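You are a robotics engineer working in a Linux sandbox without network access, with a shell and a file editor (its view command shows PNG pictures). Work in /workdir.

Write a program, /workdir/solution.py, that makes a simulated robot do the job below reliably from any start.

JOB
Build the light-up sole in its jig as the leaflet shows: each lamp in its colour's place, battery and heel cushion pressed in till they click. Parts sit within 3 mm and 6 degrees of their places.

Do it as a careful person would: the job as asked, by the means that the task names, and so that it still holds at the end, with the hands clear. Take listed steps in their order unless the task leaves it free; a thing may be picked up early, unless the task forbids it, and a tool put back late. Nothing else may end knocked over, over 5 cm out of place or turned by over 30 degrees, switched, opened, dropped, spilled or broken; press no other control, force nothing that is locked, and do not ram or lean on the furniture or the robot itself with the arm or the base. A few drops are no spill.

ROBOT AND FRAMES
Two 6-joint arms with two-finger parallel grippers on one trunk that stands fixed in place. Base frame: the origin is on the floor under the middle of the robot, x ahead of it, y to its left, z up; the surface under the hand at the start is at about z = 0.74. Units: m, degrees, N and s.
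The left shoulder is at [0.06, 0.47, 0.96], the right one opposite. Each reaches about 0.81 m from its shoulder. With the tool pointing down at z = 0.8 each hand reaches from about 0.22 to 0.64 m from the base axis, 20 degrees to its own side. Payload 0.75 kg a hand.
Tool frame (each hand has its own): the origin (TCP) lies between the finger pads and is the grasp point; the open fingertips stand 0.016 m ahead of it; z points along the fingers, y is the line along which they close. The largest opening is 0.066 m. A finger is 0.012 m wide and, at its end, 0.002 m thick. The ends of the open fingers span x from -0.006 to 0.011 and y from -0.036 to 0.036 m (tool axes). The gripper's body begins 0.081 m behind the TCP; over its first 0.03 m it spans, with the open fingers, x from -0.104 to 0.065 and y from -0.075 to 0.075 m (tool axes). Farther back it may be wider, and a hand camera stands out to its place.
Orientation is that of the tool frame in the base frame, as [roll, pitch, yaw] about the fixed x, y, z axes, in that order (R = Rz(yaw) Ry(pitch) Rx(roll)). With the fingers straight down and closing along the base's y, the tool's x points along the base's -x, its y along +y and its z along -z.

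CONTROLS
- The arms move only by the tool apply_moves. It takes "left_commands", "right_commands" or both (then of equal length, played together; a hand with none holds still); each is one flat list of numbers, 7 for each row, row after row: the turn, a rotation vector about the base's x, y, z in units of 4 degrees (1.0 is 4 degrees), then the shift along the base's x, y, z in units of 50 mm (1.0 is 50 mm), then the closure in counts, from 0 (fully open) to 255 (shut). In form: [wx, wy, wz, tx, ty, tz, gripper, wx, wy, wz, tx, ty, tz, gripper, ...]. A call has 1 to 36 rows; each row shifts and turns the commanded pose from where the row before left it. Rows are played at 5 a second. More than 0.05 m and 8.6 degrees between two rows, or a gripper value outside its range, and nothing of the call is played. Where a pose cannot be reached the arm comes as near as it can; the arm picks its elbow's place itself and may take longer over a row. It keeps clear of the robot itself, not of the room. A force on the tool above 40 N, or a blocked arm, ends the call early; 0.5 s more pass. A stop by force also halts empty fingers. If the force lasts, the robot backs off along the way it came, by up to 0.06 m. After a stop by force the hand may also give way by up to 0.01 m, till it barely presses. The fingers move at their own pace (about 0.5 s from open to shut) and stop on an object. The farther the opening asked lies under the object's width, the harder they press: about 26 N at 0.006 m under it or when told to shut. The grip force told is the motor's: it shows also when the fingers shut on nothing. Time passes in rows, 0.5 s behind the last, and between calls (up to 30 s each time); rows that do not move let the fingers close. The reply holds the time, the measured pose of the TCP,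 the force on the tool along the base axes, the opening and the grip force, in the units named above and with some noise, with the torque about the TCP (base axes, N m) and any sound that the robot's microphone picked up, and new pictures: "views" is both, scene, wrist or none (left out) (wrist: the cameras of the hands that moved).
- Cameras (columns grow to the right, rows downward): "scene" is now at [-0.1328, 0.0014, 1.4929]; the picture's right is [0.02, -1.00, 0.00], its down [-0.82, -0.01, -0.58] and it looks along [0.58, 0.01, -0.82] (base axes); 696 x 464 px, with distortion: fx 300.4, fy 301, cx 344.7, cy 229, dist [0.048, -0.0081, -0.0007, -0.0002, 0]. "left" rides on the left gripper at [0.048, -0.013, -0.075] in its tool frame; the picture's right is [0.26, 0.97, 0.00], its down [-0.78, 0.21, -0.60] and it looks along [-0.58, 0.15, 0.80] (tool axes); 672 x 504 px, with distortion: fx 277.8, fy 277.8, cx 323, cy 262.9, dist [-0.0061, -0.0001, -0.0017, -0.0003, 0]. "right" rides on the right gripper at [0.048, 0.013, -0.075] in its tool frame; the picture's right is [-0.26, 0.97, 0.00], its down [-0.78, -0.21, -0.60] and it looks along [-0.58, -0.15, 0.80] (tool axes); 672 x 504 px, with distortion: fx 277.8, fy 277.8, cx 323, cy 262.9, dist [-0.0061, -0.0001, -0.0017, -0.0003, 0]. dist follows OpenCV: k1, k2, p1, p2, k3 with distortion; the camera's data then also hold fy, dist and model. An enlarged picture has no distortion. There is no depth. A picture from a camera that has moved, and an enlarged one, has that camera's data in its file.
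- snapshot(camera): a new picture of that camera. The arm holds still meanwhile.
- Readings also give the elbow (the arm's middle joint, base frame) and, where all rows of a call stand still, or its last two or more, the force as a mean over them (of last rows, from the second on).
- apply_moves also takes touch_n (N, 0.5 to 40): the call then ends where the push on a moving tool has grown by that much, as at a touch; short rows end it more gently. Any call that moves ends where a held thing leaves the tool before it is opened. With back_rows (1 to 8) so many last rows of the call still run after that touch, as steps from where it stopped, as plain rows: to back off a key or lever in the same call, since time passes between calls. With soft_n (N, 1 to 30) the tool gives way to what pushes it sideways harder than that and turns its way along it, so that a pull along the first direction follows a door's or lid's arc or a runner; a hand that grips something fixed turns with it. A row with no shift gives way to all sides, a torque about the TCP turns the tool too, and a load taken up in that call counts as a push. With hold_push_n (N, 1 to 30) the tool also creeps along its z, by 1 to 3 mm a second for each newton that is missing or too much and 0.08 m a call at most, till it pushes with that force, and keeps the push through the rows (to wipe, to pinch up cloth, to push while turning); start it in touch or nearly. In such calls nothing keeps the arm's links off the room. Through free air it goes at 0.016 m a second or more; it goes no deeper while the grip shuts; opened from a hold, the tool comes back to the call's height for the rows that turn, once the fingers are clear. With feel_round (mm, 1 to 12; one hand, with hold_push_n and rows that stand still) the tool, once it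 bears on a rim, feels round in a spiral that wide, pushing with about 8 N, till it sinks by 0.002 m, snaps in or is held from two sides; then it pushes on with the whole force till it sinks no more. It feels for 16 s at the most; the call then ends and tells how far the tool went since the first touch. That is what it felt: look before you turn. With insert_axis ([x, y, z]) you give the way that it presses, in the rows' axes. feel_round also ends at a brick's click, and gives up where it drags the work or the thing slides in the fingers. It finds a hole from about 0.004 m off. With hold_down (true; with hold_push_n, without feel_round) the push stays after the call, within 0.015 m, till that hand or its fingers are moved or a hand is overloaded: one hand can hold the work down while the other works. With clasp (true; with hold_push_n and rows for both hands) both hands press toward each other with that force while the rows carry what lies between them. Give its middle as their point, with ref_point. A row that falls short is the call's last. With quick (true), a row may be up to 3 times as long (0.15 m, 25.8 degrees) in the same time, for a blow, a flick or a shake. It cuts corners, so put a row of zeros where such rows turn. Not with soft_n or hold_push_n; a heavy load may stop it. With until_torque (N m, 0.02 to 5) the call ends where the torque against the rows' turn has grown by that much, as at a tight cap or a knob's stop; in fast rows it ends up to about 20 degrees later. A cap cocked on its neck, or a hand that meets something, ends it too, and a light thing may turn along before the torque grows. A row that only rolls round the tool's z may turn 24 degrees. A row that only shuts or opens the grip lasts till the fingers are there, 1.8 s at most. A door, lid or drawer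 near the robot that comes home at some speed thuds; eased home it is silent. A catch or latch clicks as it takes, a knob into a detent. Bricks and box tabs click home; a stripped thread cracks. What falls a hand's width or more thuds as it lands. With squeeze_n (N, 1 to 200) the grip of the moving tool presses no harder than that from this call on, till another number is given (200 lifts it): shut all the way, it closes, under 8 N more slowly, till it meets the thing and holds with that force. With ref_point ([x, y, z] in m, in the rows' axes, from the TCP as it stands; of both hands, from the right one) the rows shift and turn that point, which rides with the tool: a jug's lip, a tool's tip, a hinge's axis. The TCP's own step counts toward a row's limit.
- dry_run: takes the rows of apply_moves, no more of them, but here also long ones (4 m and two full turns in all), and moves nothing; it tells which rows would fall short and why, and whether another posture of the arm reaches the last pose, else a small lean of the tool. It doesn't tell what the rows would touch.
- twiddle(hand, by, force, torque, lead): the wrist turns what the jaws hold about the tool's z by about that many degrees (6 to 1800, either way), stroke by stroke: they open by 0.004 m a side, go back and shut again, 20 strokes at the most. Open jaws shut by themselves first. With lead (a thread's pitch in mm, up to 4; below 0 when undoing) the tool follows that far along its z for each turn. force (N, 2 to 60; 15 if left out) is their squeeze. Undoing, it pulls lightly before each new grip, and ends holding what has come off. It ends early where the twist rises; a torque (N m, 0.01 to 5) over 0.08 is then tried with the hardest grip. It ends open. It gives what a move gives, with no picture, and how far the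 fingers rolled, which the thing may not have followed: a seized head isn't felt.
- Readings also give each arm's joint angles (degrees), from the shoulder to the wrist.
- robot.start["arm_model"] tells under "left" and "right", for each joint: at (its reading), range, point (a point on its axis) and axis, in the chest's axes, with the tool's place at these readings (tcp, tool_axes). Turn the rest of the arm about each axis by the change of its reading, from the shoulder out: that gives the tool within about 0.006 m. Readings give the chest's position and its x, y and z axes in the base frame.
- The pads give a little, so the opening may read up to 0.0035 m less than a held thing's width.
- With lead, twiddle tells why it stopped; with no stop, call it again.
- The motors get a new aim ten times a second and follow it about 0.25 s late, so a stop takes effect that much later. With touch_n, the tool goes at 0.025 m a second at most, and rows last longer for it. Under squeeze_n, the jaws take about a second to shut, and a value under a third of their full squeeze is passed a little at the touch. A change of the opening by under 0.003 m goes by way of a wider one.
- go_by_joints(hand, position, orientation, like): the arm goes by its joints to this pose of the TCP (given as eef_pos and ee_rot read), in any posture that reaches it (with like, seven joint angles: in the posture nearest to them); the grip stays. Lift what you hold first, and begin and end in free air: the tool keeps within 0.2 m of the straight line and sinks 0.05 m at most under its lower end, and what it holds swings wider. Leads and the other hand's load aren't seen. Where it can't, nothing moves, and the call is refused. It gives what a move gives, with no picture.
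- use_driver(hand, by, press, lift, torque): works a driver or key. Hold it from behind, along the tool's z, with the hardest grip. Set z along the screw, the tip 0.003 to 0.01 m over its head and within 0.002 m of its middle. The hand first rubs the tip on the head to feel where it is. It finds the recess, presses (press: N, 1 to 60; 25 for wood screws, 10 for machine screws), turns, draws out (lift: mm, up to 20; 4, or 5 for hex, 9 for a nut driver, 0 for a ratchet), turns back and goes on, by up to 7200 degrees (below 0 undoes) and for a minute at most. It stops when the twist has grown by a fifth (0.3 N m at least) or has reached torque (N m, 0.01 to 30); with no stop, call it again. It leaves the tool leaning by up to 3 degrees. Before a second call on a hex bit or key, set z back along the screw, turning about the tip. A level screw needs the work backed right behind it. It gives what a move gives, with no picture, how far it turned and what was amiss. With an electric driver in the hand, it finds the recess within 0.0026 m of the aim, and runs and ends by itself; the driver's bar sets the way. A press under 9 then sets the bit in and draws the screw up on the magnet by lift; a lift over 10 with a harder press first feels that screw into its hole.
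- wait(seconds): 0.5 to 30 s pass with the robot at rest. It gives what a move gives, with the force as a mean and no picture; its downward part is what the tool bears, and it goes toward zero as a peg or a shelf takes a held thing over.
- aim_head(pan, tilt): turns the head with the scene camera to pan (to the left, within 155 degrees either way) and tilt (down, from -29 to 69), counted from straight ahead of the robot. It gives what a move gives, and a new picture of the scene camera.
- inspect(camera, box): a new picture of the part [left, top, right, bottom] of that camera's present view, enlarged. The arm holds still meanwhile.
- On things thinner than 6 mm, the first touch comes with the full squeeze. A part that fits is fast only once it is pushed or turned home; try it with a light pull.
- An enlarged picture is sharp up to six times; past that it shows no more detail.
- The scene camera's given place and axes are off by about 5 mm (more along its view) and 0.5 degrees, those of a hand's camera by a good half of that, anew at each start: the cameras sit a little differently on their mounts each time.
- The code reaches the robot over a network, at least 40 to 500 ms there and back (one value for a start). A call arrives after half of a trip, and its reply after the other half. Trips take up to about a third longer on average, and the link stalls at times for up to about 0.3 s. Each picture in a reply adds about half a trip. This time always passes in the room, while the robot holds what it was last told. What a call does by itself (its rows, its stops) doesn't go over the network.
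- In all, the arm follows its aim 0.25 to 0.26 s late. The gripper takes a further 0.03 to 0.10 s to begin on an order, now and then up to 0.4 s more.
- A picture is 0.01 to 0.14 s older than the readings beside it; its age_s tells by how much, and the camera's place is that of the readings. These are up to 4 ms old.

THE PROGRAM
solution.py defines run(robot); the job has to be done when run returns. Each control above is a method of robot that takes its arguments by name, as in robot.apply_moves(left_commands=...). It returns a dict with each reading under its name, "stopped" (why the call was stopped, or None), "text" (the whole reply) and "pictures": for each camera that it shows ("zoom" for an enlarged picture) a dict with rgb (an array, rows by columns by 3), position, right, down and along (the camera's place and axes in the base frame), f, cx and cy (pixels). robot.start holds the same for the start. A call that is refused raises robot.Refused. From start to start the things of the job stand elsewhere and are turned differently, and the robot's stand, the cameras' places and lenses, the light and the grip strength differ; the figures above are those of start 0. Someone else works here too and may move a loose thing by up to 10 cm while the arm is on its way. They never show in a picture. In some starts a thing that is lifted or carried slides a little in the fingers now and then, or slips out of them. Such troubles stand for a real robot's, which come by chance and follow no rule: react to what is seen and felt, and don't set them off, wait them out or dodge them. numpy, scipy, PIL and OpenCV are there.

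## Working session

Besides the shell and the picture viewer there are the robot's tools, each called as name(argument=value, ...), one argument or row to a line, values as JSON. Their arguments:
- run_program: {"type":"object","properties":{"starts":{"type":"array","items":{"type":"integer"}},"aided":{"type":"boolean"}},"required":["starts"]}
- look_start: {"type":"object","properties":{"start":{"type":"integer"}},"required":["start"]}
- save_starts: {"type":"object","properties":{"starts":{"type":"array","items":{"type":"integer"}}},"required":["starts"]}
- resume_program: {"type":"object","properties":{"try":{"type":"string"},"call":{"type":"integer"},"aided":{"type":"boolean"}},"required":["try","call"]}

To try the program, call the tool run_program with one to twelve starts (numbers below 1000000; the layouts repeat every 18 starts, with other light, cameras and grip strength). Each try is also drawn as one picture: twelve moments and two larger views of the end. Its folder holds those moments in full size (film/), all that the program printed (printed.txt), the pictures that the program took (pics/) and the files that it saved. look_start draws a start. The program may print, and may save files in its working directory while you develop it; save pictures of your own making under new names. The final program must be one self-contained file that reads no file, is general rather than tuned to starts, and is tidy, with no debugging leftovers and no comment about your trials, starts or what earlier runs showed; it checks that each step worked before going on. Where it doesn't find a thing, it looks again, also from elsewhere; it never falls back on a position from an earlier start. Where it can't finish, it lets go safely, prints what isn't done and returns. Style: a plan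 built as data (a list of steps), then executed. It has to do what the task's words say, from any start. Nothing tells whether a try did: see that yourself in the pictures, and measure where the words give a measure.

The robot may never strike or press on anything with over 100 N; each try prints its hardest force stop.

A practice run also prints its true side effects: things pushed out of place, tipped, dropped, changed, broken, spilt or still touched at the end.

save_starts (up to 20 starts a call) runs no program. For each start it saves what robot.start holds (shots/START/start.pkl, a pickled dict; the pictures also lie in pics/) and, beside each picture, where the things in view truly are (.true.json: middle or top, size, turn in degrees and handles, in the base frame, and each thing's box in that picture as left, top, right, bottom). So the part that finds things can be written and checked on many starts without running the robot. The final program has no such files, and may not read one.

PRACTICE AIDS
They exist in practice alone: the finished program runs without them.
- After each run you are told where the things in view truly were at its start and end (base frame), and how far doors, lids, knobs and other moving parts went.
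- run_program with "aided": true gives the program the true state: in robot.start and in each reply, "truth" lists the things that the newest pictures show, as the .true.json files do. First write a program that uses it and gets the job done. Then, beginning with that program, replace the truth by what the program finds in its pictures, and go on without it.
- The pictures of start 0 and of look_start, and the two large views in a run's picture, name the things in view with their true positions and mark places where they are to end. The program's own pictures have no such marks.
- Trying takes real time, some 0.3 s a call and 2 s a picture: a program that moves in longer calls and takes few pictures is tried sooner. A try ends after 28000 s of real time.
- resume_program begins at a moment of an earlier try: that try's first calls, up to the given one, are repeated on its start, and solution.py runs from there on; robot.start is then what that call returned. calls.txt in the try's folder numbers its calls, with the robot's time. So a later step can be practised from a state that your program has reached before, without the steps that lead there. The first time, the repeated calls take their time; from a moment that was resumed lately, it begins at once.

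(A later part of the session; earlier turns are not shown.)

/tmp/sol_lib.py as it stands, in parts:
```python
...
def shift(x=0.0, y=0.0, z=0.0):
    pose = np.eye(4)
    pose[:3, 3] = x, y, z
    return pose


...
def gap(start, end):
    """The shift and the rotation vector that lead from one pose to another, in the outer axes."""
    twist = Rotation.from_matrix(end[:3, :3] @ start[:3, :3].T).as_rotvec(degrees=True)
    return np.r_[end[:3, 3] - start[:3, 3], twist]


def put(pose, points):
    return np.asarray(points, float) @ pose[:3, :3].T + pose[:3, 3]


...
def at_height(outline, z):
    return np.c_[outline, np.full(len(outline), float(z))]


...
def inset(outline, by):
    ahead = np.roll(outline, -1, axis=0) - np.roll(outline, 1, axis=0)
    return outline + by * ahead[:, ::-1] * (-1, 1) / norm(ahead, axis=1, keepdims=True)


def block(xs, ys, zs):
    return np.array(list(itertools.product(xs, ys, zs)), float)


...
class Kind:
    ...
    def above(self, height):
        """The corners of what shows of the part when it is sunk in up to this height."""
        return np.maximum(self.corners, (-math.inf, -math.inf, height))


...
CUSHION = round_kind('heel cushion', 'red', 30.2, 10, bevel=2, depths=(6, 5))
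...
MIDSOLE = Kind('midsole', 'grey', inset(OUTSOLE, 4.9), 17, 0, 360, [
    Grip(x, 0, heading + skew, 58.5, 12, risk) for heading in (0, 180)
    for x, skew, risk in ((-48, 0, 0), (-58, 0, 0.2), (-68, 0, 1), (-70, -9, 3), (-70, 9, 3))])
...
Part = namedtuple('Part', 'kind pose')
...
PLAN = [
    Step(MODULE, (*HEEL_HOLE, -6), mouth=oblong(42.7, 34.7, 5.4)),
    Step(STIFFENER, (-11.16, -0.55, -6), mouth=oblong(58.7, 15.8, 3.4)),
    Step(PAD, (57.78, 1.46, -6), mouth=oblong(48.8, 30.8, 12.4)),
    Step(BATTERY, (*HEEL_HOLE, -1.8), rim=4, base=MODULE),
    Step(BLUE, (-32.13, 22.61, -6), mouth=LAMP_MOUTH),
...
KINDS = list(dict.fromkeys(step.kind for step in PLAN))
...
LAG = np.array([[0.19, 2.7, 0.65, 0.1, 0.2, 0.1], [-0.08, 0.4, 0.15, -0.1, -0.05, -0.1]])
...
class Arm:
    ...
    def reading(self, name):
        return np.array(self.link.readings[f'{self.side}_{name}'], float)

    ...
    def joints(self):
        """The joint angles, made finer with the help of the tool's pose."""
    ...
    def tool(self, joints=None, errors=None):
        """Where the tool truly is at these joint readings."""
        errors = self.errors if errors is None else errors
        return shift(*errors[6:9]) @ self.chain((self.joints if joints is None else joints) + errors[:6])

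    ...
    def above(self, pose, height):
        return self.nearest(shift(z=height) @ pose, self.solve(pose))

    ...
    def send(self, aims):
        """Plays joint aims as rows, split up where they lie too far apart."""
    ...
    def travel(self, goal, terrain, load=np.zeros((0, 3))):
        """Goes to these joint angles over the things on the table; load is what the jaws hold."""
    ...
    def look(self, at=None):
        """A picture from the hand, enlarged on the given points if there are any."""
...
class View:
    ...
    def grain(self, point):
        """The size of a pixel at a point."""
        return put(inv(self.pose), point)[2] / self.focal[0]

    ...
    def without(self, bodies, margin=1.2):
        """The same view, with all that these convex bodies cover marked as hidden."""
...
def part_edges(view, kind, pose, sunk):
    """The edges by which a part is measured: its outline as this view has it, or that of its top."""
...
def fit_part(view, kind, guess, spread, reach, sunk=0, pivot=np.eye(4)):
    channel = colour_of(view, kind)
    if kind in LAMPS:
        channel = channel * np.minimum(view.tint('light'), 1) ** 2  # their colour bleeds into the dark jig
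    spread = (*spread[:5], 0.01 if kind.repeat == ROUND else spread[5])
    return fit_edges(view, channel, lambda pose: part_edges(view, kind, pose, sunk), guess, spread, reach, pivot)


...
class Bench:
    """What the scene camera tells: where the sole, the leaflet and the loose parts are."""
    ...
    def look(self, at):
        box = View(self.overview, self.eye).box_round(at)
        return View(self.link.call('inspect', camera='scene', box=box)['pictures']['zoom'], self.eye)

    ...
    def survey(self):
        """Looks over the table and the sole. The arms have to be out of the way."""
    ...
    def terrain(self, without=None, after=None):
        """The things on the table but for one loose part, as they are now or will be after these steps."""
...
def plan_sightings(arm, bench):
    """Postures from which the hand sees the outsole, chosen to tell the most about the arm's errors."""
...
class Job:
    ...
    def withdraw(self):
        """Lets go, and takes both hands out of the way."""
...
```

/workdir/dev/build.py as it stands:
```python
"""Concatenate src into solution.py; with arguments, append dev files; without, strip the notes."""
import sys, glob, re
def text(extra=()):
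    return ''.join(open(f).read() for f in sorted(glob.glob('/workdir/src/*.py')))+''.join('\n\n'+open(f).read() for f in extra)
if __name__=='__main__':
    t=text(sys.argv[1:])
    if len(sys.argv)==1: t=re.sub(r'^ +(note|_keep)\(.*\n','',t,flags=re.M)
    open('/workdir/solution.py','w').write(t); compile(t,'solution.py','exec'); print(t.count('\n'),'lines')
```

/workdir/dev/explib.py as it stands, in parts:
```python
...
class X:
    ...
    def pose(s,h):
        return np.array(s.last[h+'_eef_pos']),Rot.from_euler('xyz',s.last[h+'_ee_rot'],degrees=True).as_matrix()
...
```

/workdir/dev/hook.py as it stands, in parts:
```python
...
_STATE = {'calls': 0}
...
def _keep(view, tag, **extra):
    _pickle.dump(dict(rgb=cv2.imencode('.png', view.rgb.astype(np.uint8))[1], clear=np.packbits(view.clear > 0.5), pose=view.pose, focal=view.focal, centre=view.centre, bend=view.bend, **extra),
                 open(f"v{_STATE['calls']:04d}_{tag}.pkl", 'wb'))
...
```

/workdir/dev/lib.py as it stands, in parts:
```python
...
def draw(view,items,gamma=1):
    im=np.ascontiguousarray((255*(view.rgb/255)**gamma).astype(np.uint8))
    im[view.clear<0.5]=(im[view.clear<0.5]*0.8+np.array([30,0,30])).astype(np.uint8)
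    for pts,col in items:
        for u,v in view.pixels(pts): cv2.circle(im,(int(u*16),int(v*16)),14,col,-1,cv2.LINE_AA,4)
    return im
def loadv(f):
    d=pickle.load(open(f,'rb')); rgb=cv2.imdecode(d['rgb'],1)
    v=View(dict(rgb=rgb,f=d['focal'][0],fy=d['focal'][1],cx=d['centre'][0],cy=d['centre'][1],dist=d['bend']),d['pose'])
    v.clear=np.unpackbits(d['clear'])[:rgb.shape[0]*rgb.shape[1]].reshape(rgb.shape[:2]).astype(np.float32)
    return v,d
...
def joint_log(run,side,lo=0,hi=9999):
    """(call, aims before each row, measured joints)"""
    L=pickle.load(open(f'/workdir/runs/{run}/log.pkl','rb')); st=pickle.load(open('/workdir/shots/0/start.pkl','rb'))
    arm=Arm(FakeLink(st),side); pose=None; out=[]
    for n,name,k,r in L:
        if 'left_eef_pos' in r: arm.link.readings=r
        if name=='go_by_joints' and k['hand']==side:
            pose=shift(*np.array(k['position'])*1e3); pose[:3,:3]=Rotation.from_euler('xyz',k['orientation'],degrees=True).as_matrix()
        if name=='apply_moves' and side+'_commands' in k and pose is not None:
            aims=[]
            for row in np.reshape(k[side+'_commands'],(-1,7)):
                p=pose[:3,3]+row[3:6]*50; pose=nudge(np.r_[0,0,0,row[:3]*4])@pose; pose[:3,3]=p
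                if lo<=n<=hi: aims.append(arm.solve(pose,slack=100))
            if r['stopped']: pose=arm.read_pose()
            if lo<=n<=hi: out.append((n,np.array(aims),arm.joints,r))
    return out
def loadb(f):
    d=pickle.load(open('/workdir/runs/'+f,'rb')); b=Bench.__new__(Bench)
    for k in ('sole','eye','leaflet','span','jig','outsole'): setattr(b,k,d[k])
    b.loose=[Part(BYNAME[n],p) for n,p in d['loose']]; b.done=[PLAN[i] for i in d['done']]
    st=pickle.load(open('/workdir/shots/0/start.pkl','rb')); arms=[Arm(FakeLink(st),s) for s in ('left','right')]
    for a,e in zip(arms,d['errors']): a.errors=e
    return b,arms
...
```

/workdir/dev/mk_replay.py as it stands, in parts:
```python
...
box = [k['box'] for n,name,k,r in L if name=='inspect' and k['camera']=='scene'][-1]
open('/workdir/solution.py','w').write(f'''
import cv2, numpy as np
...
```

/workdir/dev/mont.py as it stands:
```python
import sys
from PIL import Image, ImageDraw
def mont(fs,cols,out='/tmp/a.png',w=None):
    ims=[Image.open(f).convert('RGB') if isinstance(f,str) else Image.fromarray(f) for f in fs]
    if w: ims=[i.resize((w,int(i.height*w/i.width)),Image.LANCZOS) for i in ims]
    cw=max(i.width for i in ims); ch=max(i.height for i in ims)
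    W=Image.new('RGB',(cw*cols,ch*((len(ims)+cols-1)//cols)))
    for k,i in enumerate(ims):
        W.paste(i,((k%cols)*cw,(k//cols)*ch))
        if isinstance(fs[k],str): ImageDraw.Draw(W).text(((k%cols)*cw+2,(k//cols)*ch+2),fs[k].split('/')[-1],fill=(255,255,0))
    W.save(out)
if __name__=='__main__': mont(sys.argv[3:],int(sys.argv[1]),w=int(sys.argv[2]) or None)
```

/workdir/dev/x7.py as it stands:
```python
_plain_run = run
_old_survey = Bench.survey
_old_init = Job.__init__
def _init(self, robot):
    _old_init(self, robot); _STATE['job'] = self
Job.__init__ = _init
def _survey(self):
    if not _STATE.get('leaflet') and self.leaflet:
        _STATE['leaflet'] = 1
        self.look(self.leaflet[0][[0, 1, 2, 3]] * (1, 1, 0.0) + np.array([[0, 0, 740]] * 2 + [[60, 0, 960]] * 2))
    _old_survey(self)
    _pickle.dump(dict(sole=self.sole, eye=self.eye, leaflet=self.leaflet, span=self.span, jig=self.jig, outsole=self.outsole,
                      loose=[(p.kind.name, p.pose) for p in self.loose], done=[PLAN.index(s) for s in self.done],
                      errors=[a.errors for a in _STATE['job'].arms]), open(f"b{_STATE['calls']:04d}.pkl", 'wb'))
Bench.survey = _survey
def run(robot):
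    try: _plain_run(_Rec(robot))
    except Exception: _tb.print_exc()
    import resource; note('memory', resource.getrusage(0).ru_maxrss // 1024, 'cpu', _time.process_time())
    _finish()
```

View /tmp/a.png

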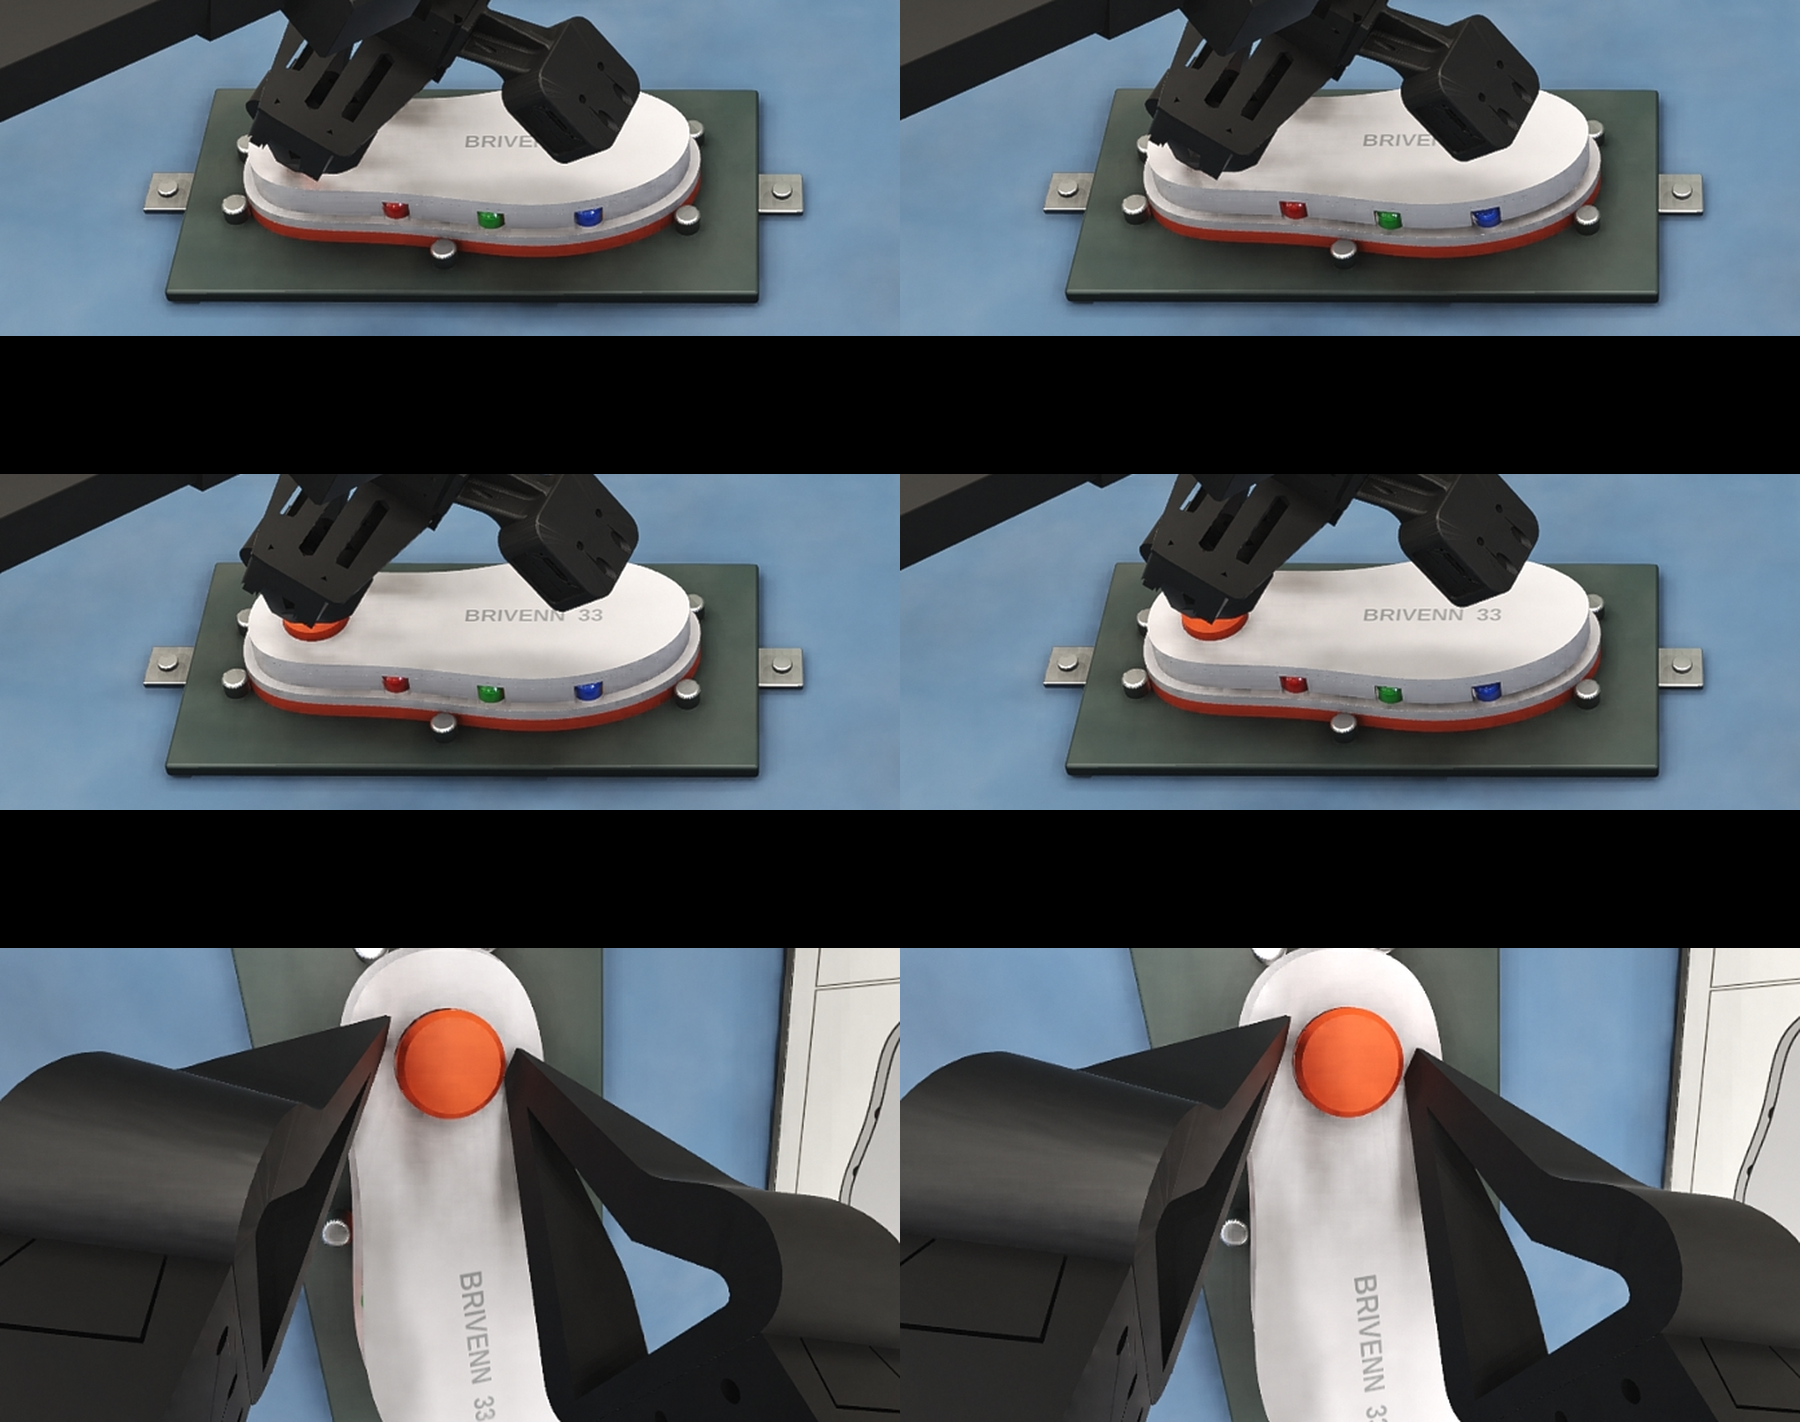

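```bash
cd /workdir/dev; cat > ../solution.py <<'EOF'
import cv2, numpy as np
def run(robot):
    def shot(tag):
        for cam, p in (('left', robot.snapshot(camera='left')['pictures']['left']), ('scene', robot.inspect(camera='scene', box=[247, 206, 363, 284])['pictures']['zoom'])):
            cv2.imwrite(f'r_{tag}_{cam}.png', np.asarray(p['rgb'])[..., ::-1])
    shot(483)
    r = robot.wait(seconds=1)
    print(r['left_eef_pos'], r['left_ee_rot'], r['left_force'], r['left_opening'])
    shot(484)
EOF
```

```text
(no output)
```

resume_program(
  try="032_start125",
  call=483,
)

```text
start 125: the program ran to its end; ended at 892 s after 5 calls; force stops 0; side effects: lit midsole is still touched; lit heel is still touched; picture: runs/035_start125/film.png
truly, at the start (base frame, m): flasher module middle [0.651, 0.117, 0.745], turned 161.0 degrees; sole stiffener middle [0.333, 0.322, 0.747], turned -59.0 degrees; forefoot pad middle [0.631, 0.549, 0.747], turned 36.0 degrees; lamp capsule middle [0.618, -0.054, 0.747], turned 126.0 degrees; lamp capsule middle [0.442, -0.004, 0.747], turned -82.0 degrees; lamp capsule middle [0.583, -0.08, 0.747], turned -75.0 degrees; lamp capsule middle [0.397, 0.19, 0.747], turned 63.0 degrees; lamp capsule middle [0.435, 0.05, 0.747], turned 124.0 degrees; lamp capsule middle [0.285, -0.041, 0.747], turned -160.0 degrees; midsole middle [0.573, -0.224, 0.748], turned -164.0 degrees; flasher battery middle [0.466, 0.38, 0.745], turned -65.0 degrees; heel cushion middle [0.525, 0.372, 0.745], turned 23.0 degrees; outsole middle [0.555, 0.13, 0.755], turned -90.0 degrees; leaflet middle [0.796, 0.279, 0.873], turned -88.0 degrees
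truly, at the end (base frame, m): lamp capsule middle [0.529, 0.162, 0.763], turned 175.0 degrees; lamp capsule middle [0.525, 0.074, 0.763], turned -44.0 degrees; lamp capsule middle [0.523, 0.118, 0.763], turned -140.0 degrees; midsole middle [0.554, 0.13, 0.77], turned -89.0 degrees; heel cushion middle [0.553, 0.202, 0.781], turned 23.0 degrees; outsole middle [0.554, 0.13, 0.755], turned -90.0 degrees; leaflet middle [0.796, 0.279, 0.873], turned -88.0 degrees
[0.549, 0.1926, 0.7932] [178.5, -23.6, 70.4] [-10.1, 8.4, 5.7] 0.0283
```

```bash
cd /workdir/dev; sed -i 's/arm.solve(pose,slack=100)/arm.solve(pose)/' lib.py; cat > mk_mid.py <<'EOF'
"""mk_mid.py RUN CALL body.py : a debug build that takes up the state of RUN at CALL and runs body(job)."""
from lib import *
import base64, os
run, call, body = sys.argv[1], int(sys.argv[2]), sys.argv[3]
f=[f for f in sorted(glob.glob(f'/workdir/runs/{run}/b*.pkl'))]
d=pickle.load(open([x for x in f if int(x[-8:-4])<=call][-1],'rb')); d['home']=pickle.load(open(f[0],'rb'))['sole']
L=pickle.load(open(f'/workdir/runs/{run}/log.pkl','rb'))
d['aims']=[]; d['closure']=[]
for side in ('left','right'):
    j=[x for x in joint_log(run,side,0,call) ]
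    last=[(n,name,k) for n,name,k,r in L if n<=call and (side+'_commands' in k or k.get('hand')==side)][-1]
    d['aims'].append(None if last[1]=='go_by_joints' else j[-1][1][-1])
    d['closure'].append([k[side+'_commands'][-1] for n,name,k,r in L if n<=call and side+'_commands' in k][-1])
d['catches']=sum(str(r.get('heard')).count('snap')-str(r.get('heard')).count('pop') for n,name,k,r in L if n<=call)
st=pickle.load(open('/workdir/shots/0/start.pkl','rb'))
src=build.text(['/workdir/dev/hook.py','/workdir/dev/x7.py',body])+f'''
_D=_pickle.loads(__import__('base64').b64decode({base64.b64encode(pickle.dumps(d))!r}))
def _plain_run(robot):
    first=robot.start
    robot.start=dict(first, pictures={{s: robot.snapshot(camera=s)['pictures'][s] for s in ('left','right','scene')}})
    job=Job(robot); _STATE['leaflet']=1
    b=job.bench=Bench.__new__(Bench); b.link=job.link
    for k in ('sole','eye','leaflet','span','jig','outsole','home'): setattr(b,k,_D[k])
    b.overview=robot.start['pictures']['scene']; b.frame=put(b.sole, block((-165,165),(-70,70),[0]))
    b.loose=[Part({{k.name:k for k in KINDS}}[n],p) for n,p in _D['loose']]; b.done=[PLAN[i] for i in _D['done']]
    b.close_up=b.look(b.frame); b.stages=[b.close_up.picture]*(len(b.done)+1); job.link.catches=_D['catches']
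    for a,e,aim,c in zip(job.arms,_D['errors'],_D['aims'],_D['closure']):
        a.errors=e; a.closure=c
        if aim is None: a.parked=True; a.aim=a.joints-LAG.mean(axis=0)
        else: a.aim=aim
    body(job)
'''
open('/workdir/solution.py','w').write(src); compile(src,'s','exec')
EOF
cat > y1.py <<'EOF'
def body(job):
    arm=job.arms[0]
    print(arm.joints-arm.aim, arm.tool()[:3,3])
    here=arm.joints.copy()
    for share in (0.5,0.6,0.7,0.8,0.9,1.0):
        arm.send([here-(share*LAG[0]+(1-share)*LAG[1])*np.array([0,1,1,0,0,0])]*2)
        print(share, arm.joints-here, arm.tool()[:3,3], arm.reading('force'))
EOF
python3 mk_mid.py 032_start125 483 y1.py
```

```text
(no output)
```

resume_program(
  try="032_start125",
  call=483,
)

```text
start 125: the program ran to its end; ended at 898 s after 10 calls; force stops 0; side effects: lit heel is still touched; picture: runs/036_start125/film.png
truly, at the start (base frame, m): flasher module middle [0.651, 0.117, 0.745], turned 161.0 degrees; sole stiffener middle [0.333, 0.322, 0.747], turned -59.0 degrees; forefoot pad middle [0.631, 0.549, 0.747], turned 36.0 degrees; lamp capsule middle [0.618, -0.054, 0.747], turned 126.0 degrees; lamp capsule middle [0.442, -0.004, 0.747], turned -82.0 degrees; lamp capsule middle [0.583, -0.08, 0.747], turned -75.0 degrees; lamp capsule middle [0.397, 0.19, 0.747], turned 63.0 degrees; lamp capsule middle [0.435, 0.05, 0.747], turned 124.0 degrees; lamp capsule middle [0.285, -0.041, 0.747], turned -160.0 degrees; midsole middle [0.573, -0.224, 0.748], turned -164.0 degrees; flasher battery middle [0.466, 0.38, 0.745], turned -65.0 degrees; heel cushion middle [0.525, 0.372, 0.745], turned 23.0 degrees; outsole middle [0.555, 0.13, 0.755], turned -90.0 degrees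; leaflet middle [0.796, 0.279, 0.873], turned -88.0 degrees
truly, at the end (base frame, m): lamp capsule middle [0.529, 0.162, 0.763], turned 175.0 degrees; lamp capsule middle [0.525, 0.074, 0.763], turned -44.0 degrees; lamp capsule middle [0.523, 0.118, 0.763], turned -140.0 degrees; midsole middle [0.554, 0.13, 0.77], turned -89.0 degrees; heel cushion middle [0.554, 0.2, 0.785], turned 23.0 degrees; outsole middle [0.554, 0.13, 0.755], turned -90.0 degrees; leaflet middle [0.796, 0.279, 0.873], turned -88.0 degrees
[ 0.06  0.37 -0.01 -0.3   0.17  0.06] [539.63 197.32 794.42]
0.5 [ 0.    0.05 -0.12  0.01  0.11 -0.11] [539.64 197.31 794.55] [-6.3  5.7  0. ]
0.6 [-0.01  0.05 -0.24 -0.01 -0.11  0.  ] [540.77 196.56 795.04] [ 11.2 -10.   -1.7]
0.7 [-0.01  0.04 -0.24  0.01 -0.09  0.  ] [540.65 196.59 795.02] [ 13.1 -10.2  -2.9]
0.8 [-0.02 -0.03 -0.16  0.07 -0.04 -0.  ] [540.34 196.71 795.31] [ 7.9 -6.8 -3.7]
0.9 [ 0.01 -0.05 -0.53  0.08  0.38 -0.11] [540.48 196.32 797.46] [-8.8  7.  -3.4]
1.0 [ 0.02 -0.05 -0.62  0.07  0.4  -0.03] [540.72 196.1  797.83] [ 3.9 -3.2 -3.8]
```

```bash
cd /workdir/dev; cat > y1.py <<'EOF'
def body(job):
    arm=job.arms[0]
    print(arm.joints-arm.aim, arm.tool()[:3,3])
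    here=arm.joints.copy()
    aim=arm.aim.copy()
    for share in (0.6,0.75,0.8,0.85,0.9,0.95,1.0,1.05,1.1):
        aim[1]=here[1]-(share*LAG[0]+(1-share)*LAG[1])[1]
        arm.send([aim.copy()]*2)
        print(share, arm.joints-here, arm.tool()[:3,3], arm.reading('force'))
EOF
python3 mk_mid.py 032_start125 483 y1.py; grep -h "SET heel" ../runs/03[12]*/notes.txt | cut -c1-70; grep -h -A1 "HEARD" ../runs/03[12]*/notes.txt | grep bear | cut -c1-50 | awk '{print $3}' | sort | uniq -c
```

```text
[487] SET heel cushion 4.0 [-0.98  0.07 -3.92  0.17  0.45  0.3 ]
[480] SET heel cushion 3.51 [ 0.09  0.11 -3.46  0.22  0.02  0.16]
[514] SET heel cushion 4.0 [ 0.1   0.14 -3.17 -0.39 -0.36  0.25]
[502] SET heel cushion 3.84 [ 0.19  0.22 -3.05  0.33  0.3  -0.07]
[494] SET heel cushion 3.77 [-0.59  0.29 -4.76  0.38  0.25  0.14]
[453] SET heel cushion 4.0 [-0.22  0.78 -3.61  0.42  0.04 -0.18]
[522] SET heel cushion 3.14 [ 0.05 -0.25 -2.25  0.33  0.02 -0.11]
[466] SET heel cushion 4.0 [-0.46 -0.47 -4.11  0.2   0.61 -0.09]
[483] SET heel cushion 2.9 [-0.25  0.09 -2.73 -0.01 -0.37  0.04]
[458] SET heel cushion 3.96 [-0.67  0.45 -3.98  0.21 -0.11 -0.14]
[506] SET heel cushion 3.73 [-0.07  0.09 -3.4  -0.08  0.13 -0.11]
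[512] SET heel cushion 3.53 [-0.62  1.1  -2.99  0.43 -0.15 -0.1 ]
[480] SET heel cushion 3.53 [-0.5  -0.17 -2.96  0.28 -0.03 -0.26]
[489] SET heel cushion 4.0 [-0.14 -0.33 -3.9  -0.03  0.17  0.05]
[514] SET heel cushion 4.0 [ 0.15 -0.04 -3.92  0.16  0.17 -0.41]
[507] SET heel cushion 4.0 [-0.41  0.33 -3.79  0.13  0.47 -0.12]
[486] SET heel cushion 4.0 [-0.23  0.41 -3.6   0.37 -0.02 -0.12]
[474] SET heel cushion 4.0 [-0.59 -0.17 -3.41 -0.02  0.31  0.11]
[498] SET heel cushion 4.0 [-1.17 -1.1  -4.23 -0.28  0.24 -0.04]
[491] SET heel cushion 3.78 [-0.59  0.44 -3.54  0.07 -0.23  0.01]
[547] SET heel cushion 3.18 [-0.25 -0.85 -2.35  0.24 -0.22 -0.17]
[517] SET heel cushion 4.0 [ 0.05 -0.1  -3.23  0.1  -0.06 -0.33]
[483] SET heel cushion 3.08 [-0.53  0.31 -3.25 -0.1   0.1  -0.05]
[463] SET heel cushion 3.49 [-0.6   0.07 -3.68  0.31  0.1  -0.11]
      2 0
     28 1
     11 1.5
      5 2.5
```

resume_program(
  try="032_start125",
  call=483,
)

```text
start 125: the program ran to its end; ended at 901 s after 13 calls; force stops 0; side effects: lit heel is still touched; picture: runs/037_start125/film.png
truly, at the start (base frame, m): flasher module middle [0.651, 0.117, 0.745], turned 161.0 degrees; sole stiffener middle [0.333, 0.322, 0.747], turned -59.0 degrees; forefoot pad middle [0.631, 0.549, 0.747], turned 36.0 degrees; lamp capsule middle [0.618, -0.054, 0.747], turned 126.0 degrees; lamp capsule middle [0.442, -0.004, 0.747], turned -82.0 degrees; lamp capsule middle [0.583, -0.08, 0.747], turned -75.0 degrees; lamp capsule middle [0.397, 0.19, 0.747], turned 63.0 degrees; lamp capsule middle [0.435, 0.05, 0.747], turned 124.0 degrees; lamp capsule middle [0.285, -0.041, 0.747], turned -160.0 degrees; midsole middle [0.573, -0.224, 0.748], turned -164.0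 degrees; flasher battery middle [0.466, 0.38, 0.745], turned -65.0 degrees; heel cushion middle [0.525, 0.372, 0.745], turned 23.0 degrees; outsole middle [0.555, 0.13, 0.755], turned -90.0 degrees; leaflet middle [0.796, 0.279, 0.873], turned -88.0 degrees
truly, at the end (base frame, m): lamp capsule middle [0.529, 0.162, 0.763], turned 175.0 degrees; lamp capsule middle [0.525, 0.074, 0.763], turned -44.0 degrees; lamp capsule middle [0.523, 0.118, 0.763], turned -140.0 degrees; midsole middle [0.554, 0.13, 0.77], turned -89.0 degrees; heel cushion middle [0.552, 0.201, 0.782], turned 23.0 degrees; outsole middle [0.554, 0.13, 0.755], turned -90.0 degrees; leaflet middle [0.796, 0.279, 0.873], turned -88.0 degrees
[ 0.06  0.37 -0.01 -0.3   0.17  0.06] [539.63 197.32 794.42]
0.6 [-0.01 -0.1   0.19  0.02 -0.21 -0.19] [539.71 197.25 794.41] [ 18.3 -13.9   2.4]
0.75 [-0.02 -0.16  0.26  0.08 -0.21 -0.19] [539.51 197.32 794.55] [-0.5  1.5 -1.5]
0.8 [-0.02 -0.15  0.15  0.28 -0.14 -0.18] [539.26 196.75 794.69] [11.7 -9.6 -1.3]
0.85 [-0.03 -0.15  0.15  0.28 -0.13 -0.19] [539.28 196.82 794.77] [11.6 -9.3 -3. ]
0.9 [-0.03 -0.19  0.17  0.29 -0.14 -0.19] [539.24 196.76 794.95] [ 9.3 -6.  -3.4]
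0.95 [-0.02 -0.2   0.17  0.28 -0.13 -0.19] [539.26 196.75 795.12] [ 5.8 -4.6 -3.2]
1.0 [-0.02 -0.28  0.17  0.31  0.12 -0.2 ] [538.74 197.09 795.99] [-7.5  5.4 -3.4]
1.05 [-0.01 -0.44  0.67  0.29 -0.52 -0.12] [538.9  196.73 794.94] [ 17.  -13.9  -4.3]
1.1 [-0.02 -0.46  0.67  0.31 -0.51 -0.12] [538.93 196.69 795.11] [12.7 -9.2 -5.1]
```

```bash
cd /workdir/dev; cat > y2.py <<'EOF'
def body(job):
    b=job.bench
    b.done=list(PLAN); b.loose=[]
    b.survey()
    _keep(b.close_up,'final',sole=b.sole,home=b.home)
    for arm in job.arms:
        for joints in plan_sightings(arm,b):
            arm.travel(joints,b.terrain())
            view=arm.look(put(b.sole, at_height(inset(OUTSOLE,-18),8)))
            _keep(view,'final',sole=b.sole,home=b.home)
        job.withdraw()
EOF
python3 mk_mid.py 032_start125 504 y2.py; tail -2 ../runs/032_start126/calls.txt ../runs/032_start122/calls.txt
```

```text
tail: option used in invalid context -- 2
```

resume_program(
  try="032_start125",
  call=504,
)

```text
start 125: the program ran to its end; ended at 985 s after 30 calls; force stops 0; side effects: none; picture: runs/038_start125/film.png
truly, at the start (base frame, m): flasher module middle [0.651, 0.117, 0.745], turned 161.0 degrees; sole stiffener middle [0.333, 0.322, 0.747], turned -59.0 degrees; forefoot pad middle [0.631, 0.549, 0.747], turned 36.0 degrees; lamp capsule middle [0.618, -0.054, 0.747], turned 126.0 degrees; lamp capsule middle [0.442, -0.004, 0.747], turned -82.0 degrees; lamp capsule middle [0.583, -0.08, 0.747], turned -75.0 degrees; lamp capsule middle [0.397, 0.19, 0.747], turned 63.0 degrees; lamp capsule middle [0.435, 0.05, 0.747], turned 124.0 degrees; lamp capsule middle [0.285, -0.041, 0.747], turned -160.0 degrees; midsole middle [0.573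, -0.224, 0.748], turned -164.0 degrees; flasher battery middle [0.466, 0.38, 0.745], turned -65.0 degrees; heel cushion middle [0.525, 0.372, 0.745], turned 23.0 degrees; outsole middle [0.555, 0.13, 0.755], turned -90.0 degrees; leaflet middle [0.796, 0.279, 0.873], turned -88.0 degrees
truly, at the end (base frame, m): lamp capsule middle [0.529, 0.162, 0.763], turned 174.0 degrees; lamp capsule middle [0.524, 0.074, 0.764], turned -47.0 degrees; lamp capsule middle [0.523, 0.118, 0.763], turned -142.0 degrees; midsole middle [0.553, 0.13, 0.772], turned -91.0 degrees; heel cushion middle [0.554, 0.201, 0.78], turned 17.0 degrees; outsole middle [0.554, 0.13, 0.755], turned -90.0 degrees; leaflet middle [0.796, 0.279, 0.873], turned -88.0 degrees
Traceback (most recent call last):
  File "solution.py", line 315, in call
    reply = getattr(self.robot, control)(**arguments)
  File "solution.py", line 1653, in f
    r = getattr(s.r, name)(**k); _STATE['calls'] += 1
Refused: row 1 steps farther than a row can; nothing moved

The above exception was the direct cause of the following exception:

Traceback (most recent call last):
  File "solution.py", line 1692, in run
    try: _plain_run(_Rec(robot))
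         ~~~~~~~~~~^^^^^^^^^^^^^
  File "solution.py", line 1724, in _plain_run
    body(job)
    ~~~~^^^^^
  File "solution.py", line 1705, in body
    arm.travel(joints,b.terrain())
    ~~~~~~~~~~^^^^^^^^^^^^^^^^^^^^
  File "solution.py", line 506, in travel
    self.follow(path)
    ~~~~~~~~~~~^^^^^^
  File "solution.py", line 457, in follow
    self.send(aims + [aims[-1]] * 2 + [here - LAG.mean(axis=0)])
    ~~~~~~~~~^^^^^^^^^^^^^^^^^^^^^^^^^^^^^^^^^^^^^^^^^^^^^^^^^^^
  File "solution.py", line 441, in send
    reply = self.link.call('apply_moves', **{f'{self.side}_commands': list(map(float, commands))})
  File "solution.py", line 317, in call
    raise Setback(f'{control} was refused: {refusal}') from refusal
<run_path>.Setback: apply_moves was refused: row 1 steps farther than a row can; nothing moved
```

```bash
cd /workdir/dev; cat ../runs/038_start125/calls.txt | tail -n 32 | tr '\n' ';'; ls ../runs/038_start125 | grep final; grep -l "refused" ../runs/0[23]*/printed.txt; cat > t49.py <<'EOF'
from lib import *
b,arms=loadb('032_start125/b0504.pkl'); b.done=list(PLAN); b.loose=[]
for arm in arms:
    print(arm.side); print(np.array(plan_sightings(arm,b)))
for n,name,k,r in pickle.load(open('/workdir/runs/038_start125/log.pkl','rb'))[-8:]:
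    print(n,name,[ (a,len(v)//7) for a,v in k.items() if 'comm' in a], r.get('right_joint angles'))
EOF
python3 t49.py
```

```text
502 926.3 s inspect;503 926.7 s inspect;504 927.1 s inspect;505 927.5 s snapshot;506 927.9 s snapshot;507 928.2 s snapshot;508 928.6 s inspect;509 929.0 s inspect;510 929.4 s inspect;511 929.9 s inspect;512 937.1 s apply_moves;513 937.3 s inspect;514 939.9 s apply_moves;515 940.1 s inspect;516 946.5 s apply_moves;517 946.7 s inspect;518 954.8 s apply_moves;519 957.7 s apply_moves;520 957.9 s inspect;521 962.5 s apply_moves;522 962.7 s inspect;523 965.9 s apply_moves;524 966.1 s inspect;525 967.8 s apply_moves;526 973.8 s apply_moves;527 974.8 s go_by_joints;528 981.8 s apply_moves;529 982.1 s inspect;530 983.1 s apply_moves;531 983.4 s inspect;532 984.5 s apply_moves;533 984.7 s inspect;v0007_final.pkl
v0009_final.pkl
v0011_final.pkl
v0013_final.pkl
v0016_final.pkl
v0018_final.pkl
v0020_final.pkl
v0025_final.pkl
v0027_final.pkl
v0029_final.pkl
../runs/038_start125/printed.txt
left
[[ 37.66  61.38  25.02  -4.15  91.26 -98.4 ]
 [ 52.18  62.19  34.35 -33.87  87.06 -81.19]
 [ 51.69  22.79 115.49 -88.95  28.92 -61.26]
 [ 17.73  41.45  74.74  40.5   57.03  87.3 ]
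 [ 31.53  59.73  28.27   5.78  89.73  95.91]
 [ 33.32  49.87  47.32   3.1   76.65 152.17]]
right
[[  58.84   59.73   24.08  -20.58   67.92 -148.27]
 [  61.81   51.01   62.03  -52.62   35.01 -113.01]
 [  66.33   41.56   84.16  -89.17   34.22  -73.33]
 [  33.14   44.13   79.02   80.8    38.09   71.17]
 [  38.46   53.05   58.     49.34   38.88  106.02]]
22 apply_moves [('left_commands', 26)] [-25.0, -33.1, 0.0, 120.1, -0.3, 84.4, -120.1]
23 go_by_joints [] [-25.0, -33.1, 0.0, 120.1, -0.3, 84.4, -120.1]
24 apply_moves [('right_commands', 31)] [58.7, 64.5, 0.0, 13.0, -20.6, 74.0, -149.9]
25 inspect [] None
26 apply_moves [('right_commands', 18)] [58.8, 64.8, 0.0, 12.0, -22.1, 74.3, -148.9]
27 inspect [] None
28 apply_moves [('right_commands', 26)] [58.9, 64.9, 0.0, 11.7, -22.1, 74.4, -148.9]
29 inspect [] None
```

```bash
cd /workdir/dev; python3 - <<'EOF'
s=open('mk_mid.py').read()
s=s.replace("d['aims'].append(None if last[1]=='go_by_joints' else j[-1][1][-1])","d['aims'].append((last[1]=='go_by_joints', np.delete(last[2]['like'],2) if last[1]=='go_by_joints' else j[-1][1][-1]))")
s=s.replace("""        if aim is None: a.parked=True; a.aim=a.joints-LAG.mean(axis=0)
        else: a.aim=aim
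""","        a.parked,a.aim=aim\n")
open('mk_mid.py','w').write(s)
EOF
cat > t50.py <<'EOF'
from lib import *
ims=[]
step=PLAN[-2]
for f in sorted(glob.glob('/workdir/runs/'+sys.argv[1]+'/v*_final.pkl'))[:7]:
    v,d=loadv(f); sole=d['sole']; seat=sole@shift(*step.seat)
    cush=put(sole@shift(*PLAN[-1].seat),CUSHION.above(PLAN[-1].depth))
    vv=v.without([cush])
    fit=fit_part(vv,MIDSOLE,seat,(3,3,3,2,2,2),4,step.depth)
    mv=put(inv(seat)@fit.pose,MIDSOLE.top)-MIDSOLE.top
    print(f[-15:-10],round(v.grain(sole[:3,3]),2),put(inv(sole),v.pose[:3,3]),round(fit.share,2),fit.count,gap(np.eye(4),inv(seat)@fit.pose),'z',mv[:,2].min().round(2),mv[:,2].max().round(2),'xy',norm(mv[:,:2],axis=1).max().round(2))
    ims.append(draw(vv,[(put(fit.pose,part_edges(v,MIDSOLE,fit.pose,0)[0])[::3],(255,0,0))]))
mont(ims[1:],3,w=640)
EOF
python3 t50.py 038_start125
```

```text
v0007 0.61 [ 126.63 -669.2   743.6 ] 0.99 316 [ 0.66 -1.22  1.67  0.96 -0.77 -0.59] z 0.07 3.31 xy 2.61
v0009 0.58 [-33.22  12.28 171.83] 0.93 174 [ 1.85  1.84  2.67 -0.15 -0.85 -0.54] z 1.14 4.18 xy 3.31
v0011 0.49 [ 35.64 -57.67 170.98] 0.96 189 [ 0.33 -0.23  0.7   0.71 -0.7  -0.68] z -0.7 2.12 xy 1.67
v0013 0.38 [ -41.44 -128.19  186.8 ] 0.99 316 [ 1.4  -0.98  2.07  0.99 -0.98 -0.62] z 0.11 4.06 xy 2.68
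v0016 0.53 [-69.1   16.56 173.11] 0.95 158 [ -7.07  -0.96  10.06 -13.2    0.12  -0.17] z 0.8 18.26 xy 8.1
v0018 0.63 [ 31.54   2.82 186.62] 0.97 144 [ 1.78  0.02  7.36 -0.24  0.65 -0.89] z 6.16 8.54 xy 2.78
v0020 0.52 [ 15.9   29.56 182.59] 0.97 181 [ 1.5  -0.54  1.46  1.13 -1.15 -0.53] z -0.82 3.78 xy 2.23
```

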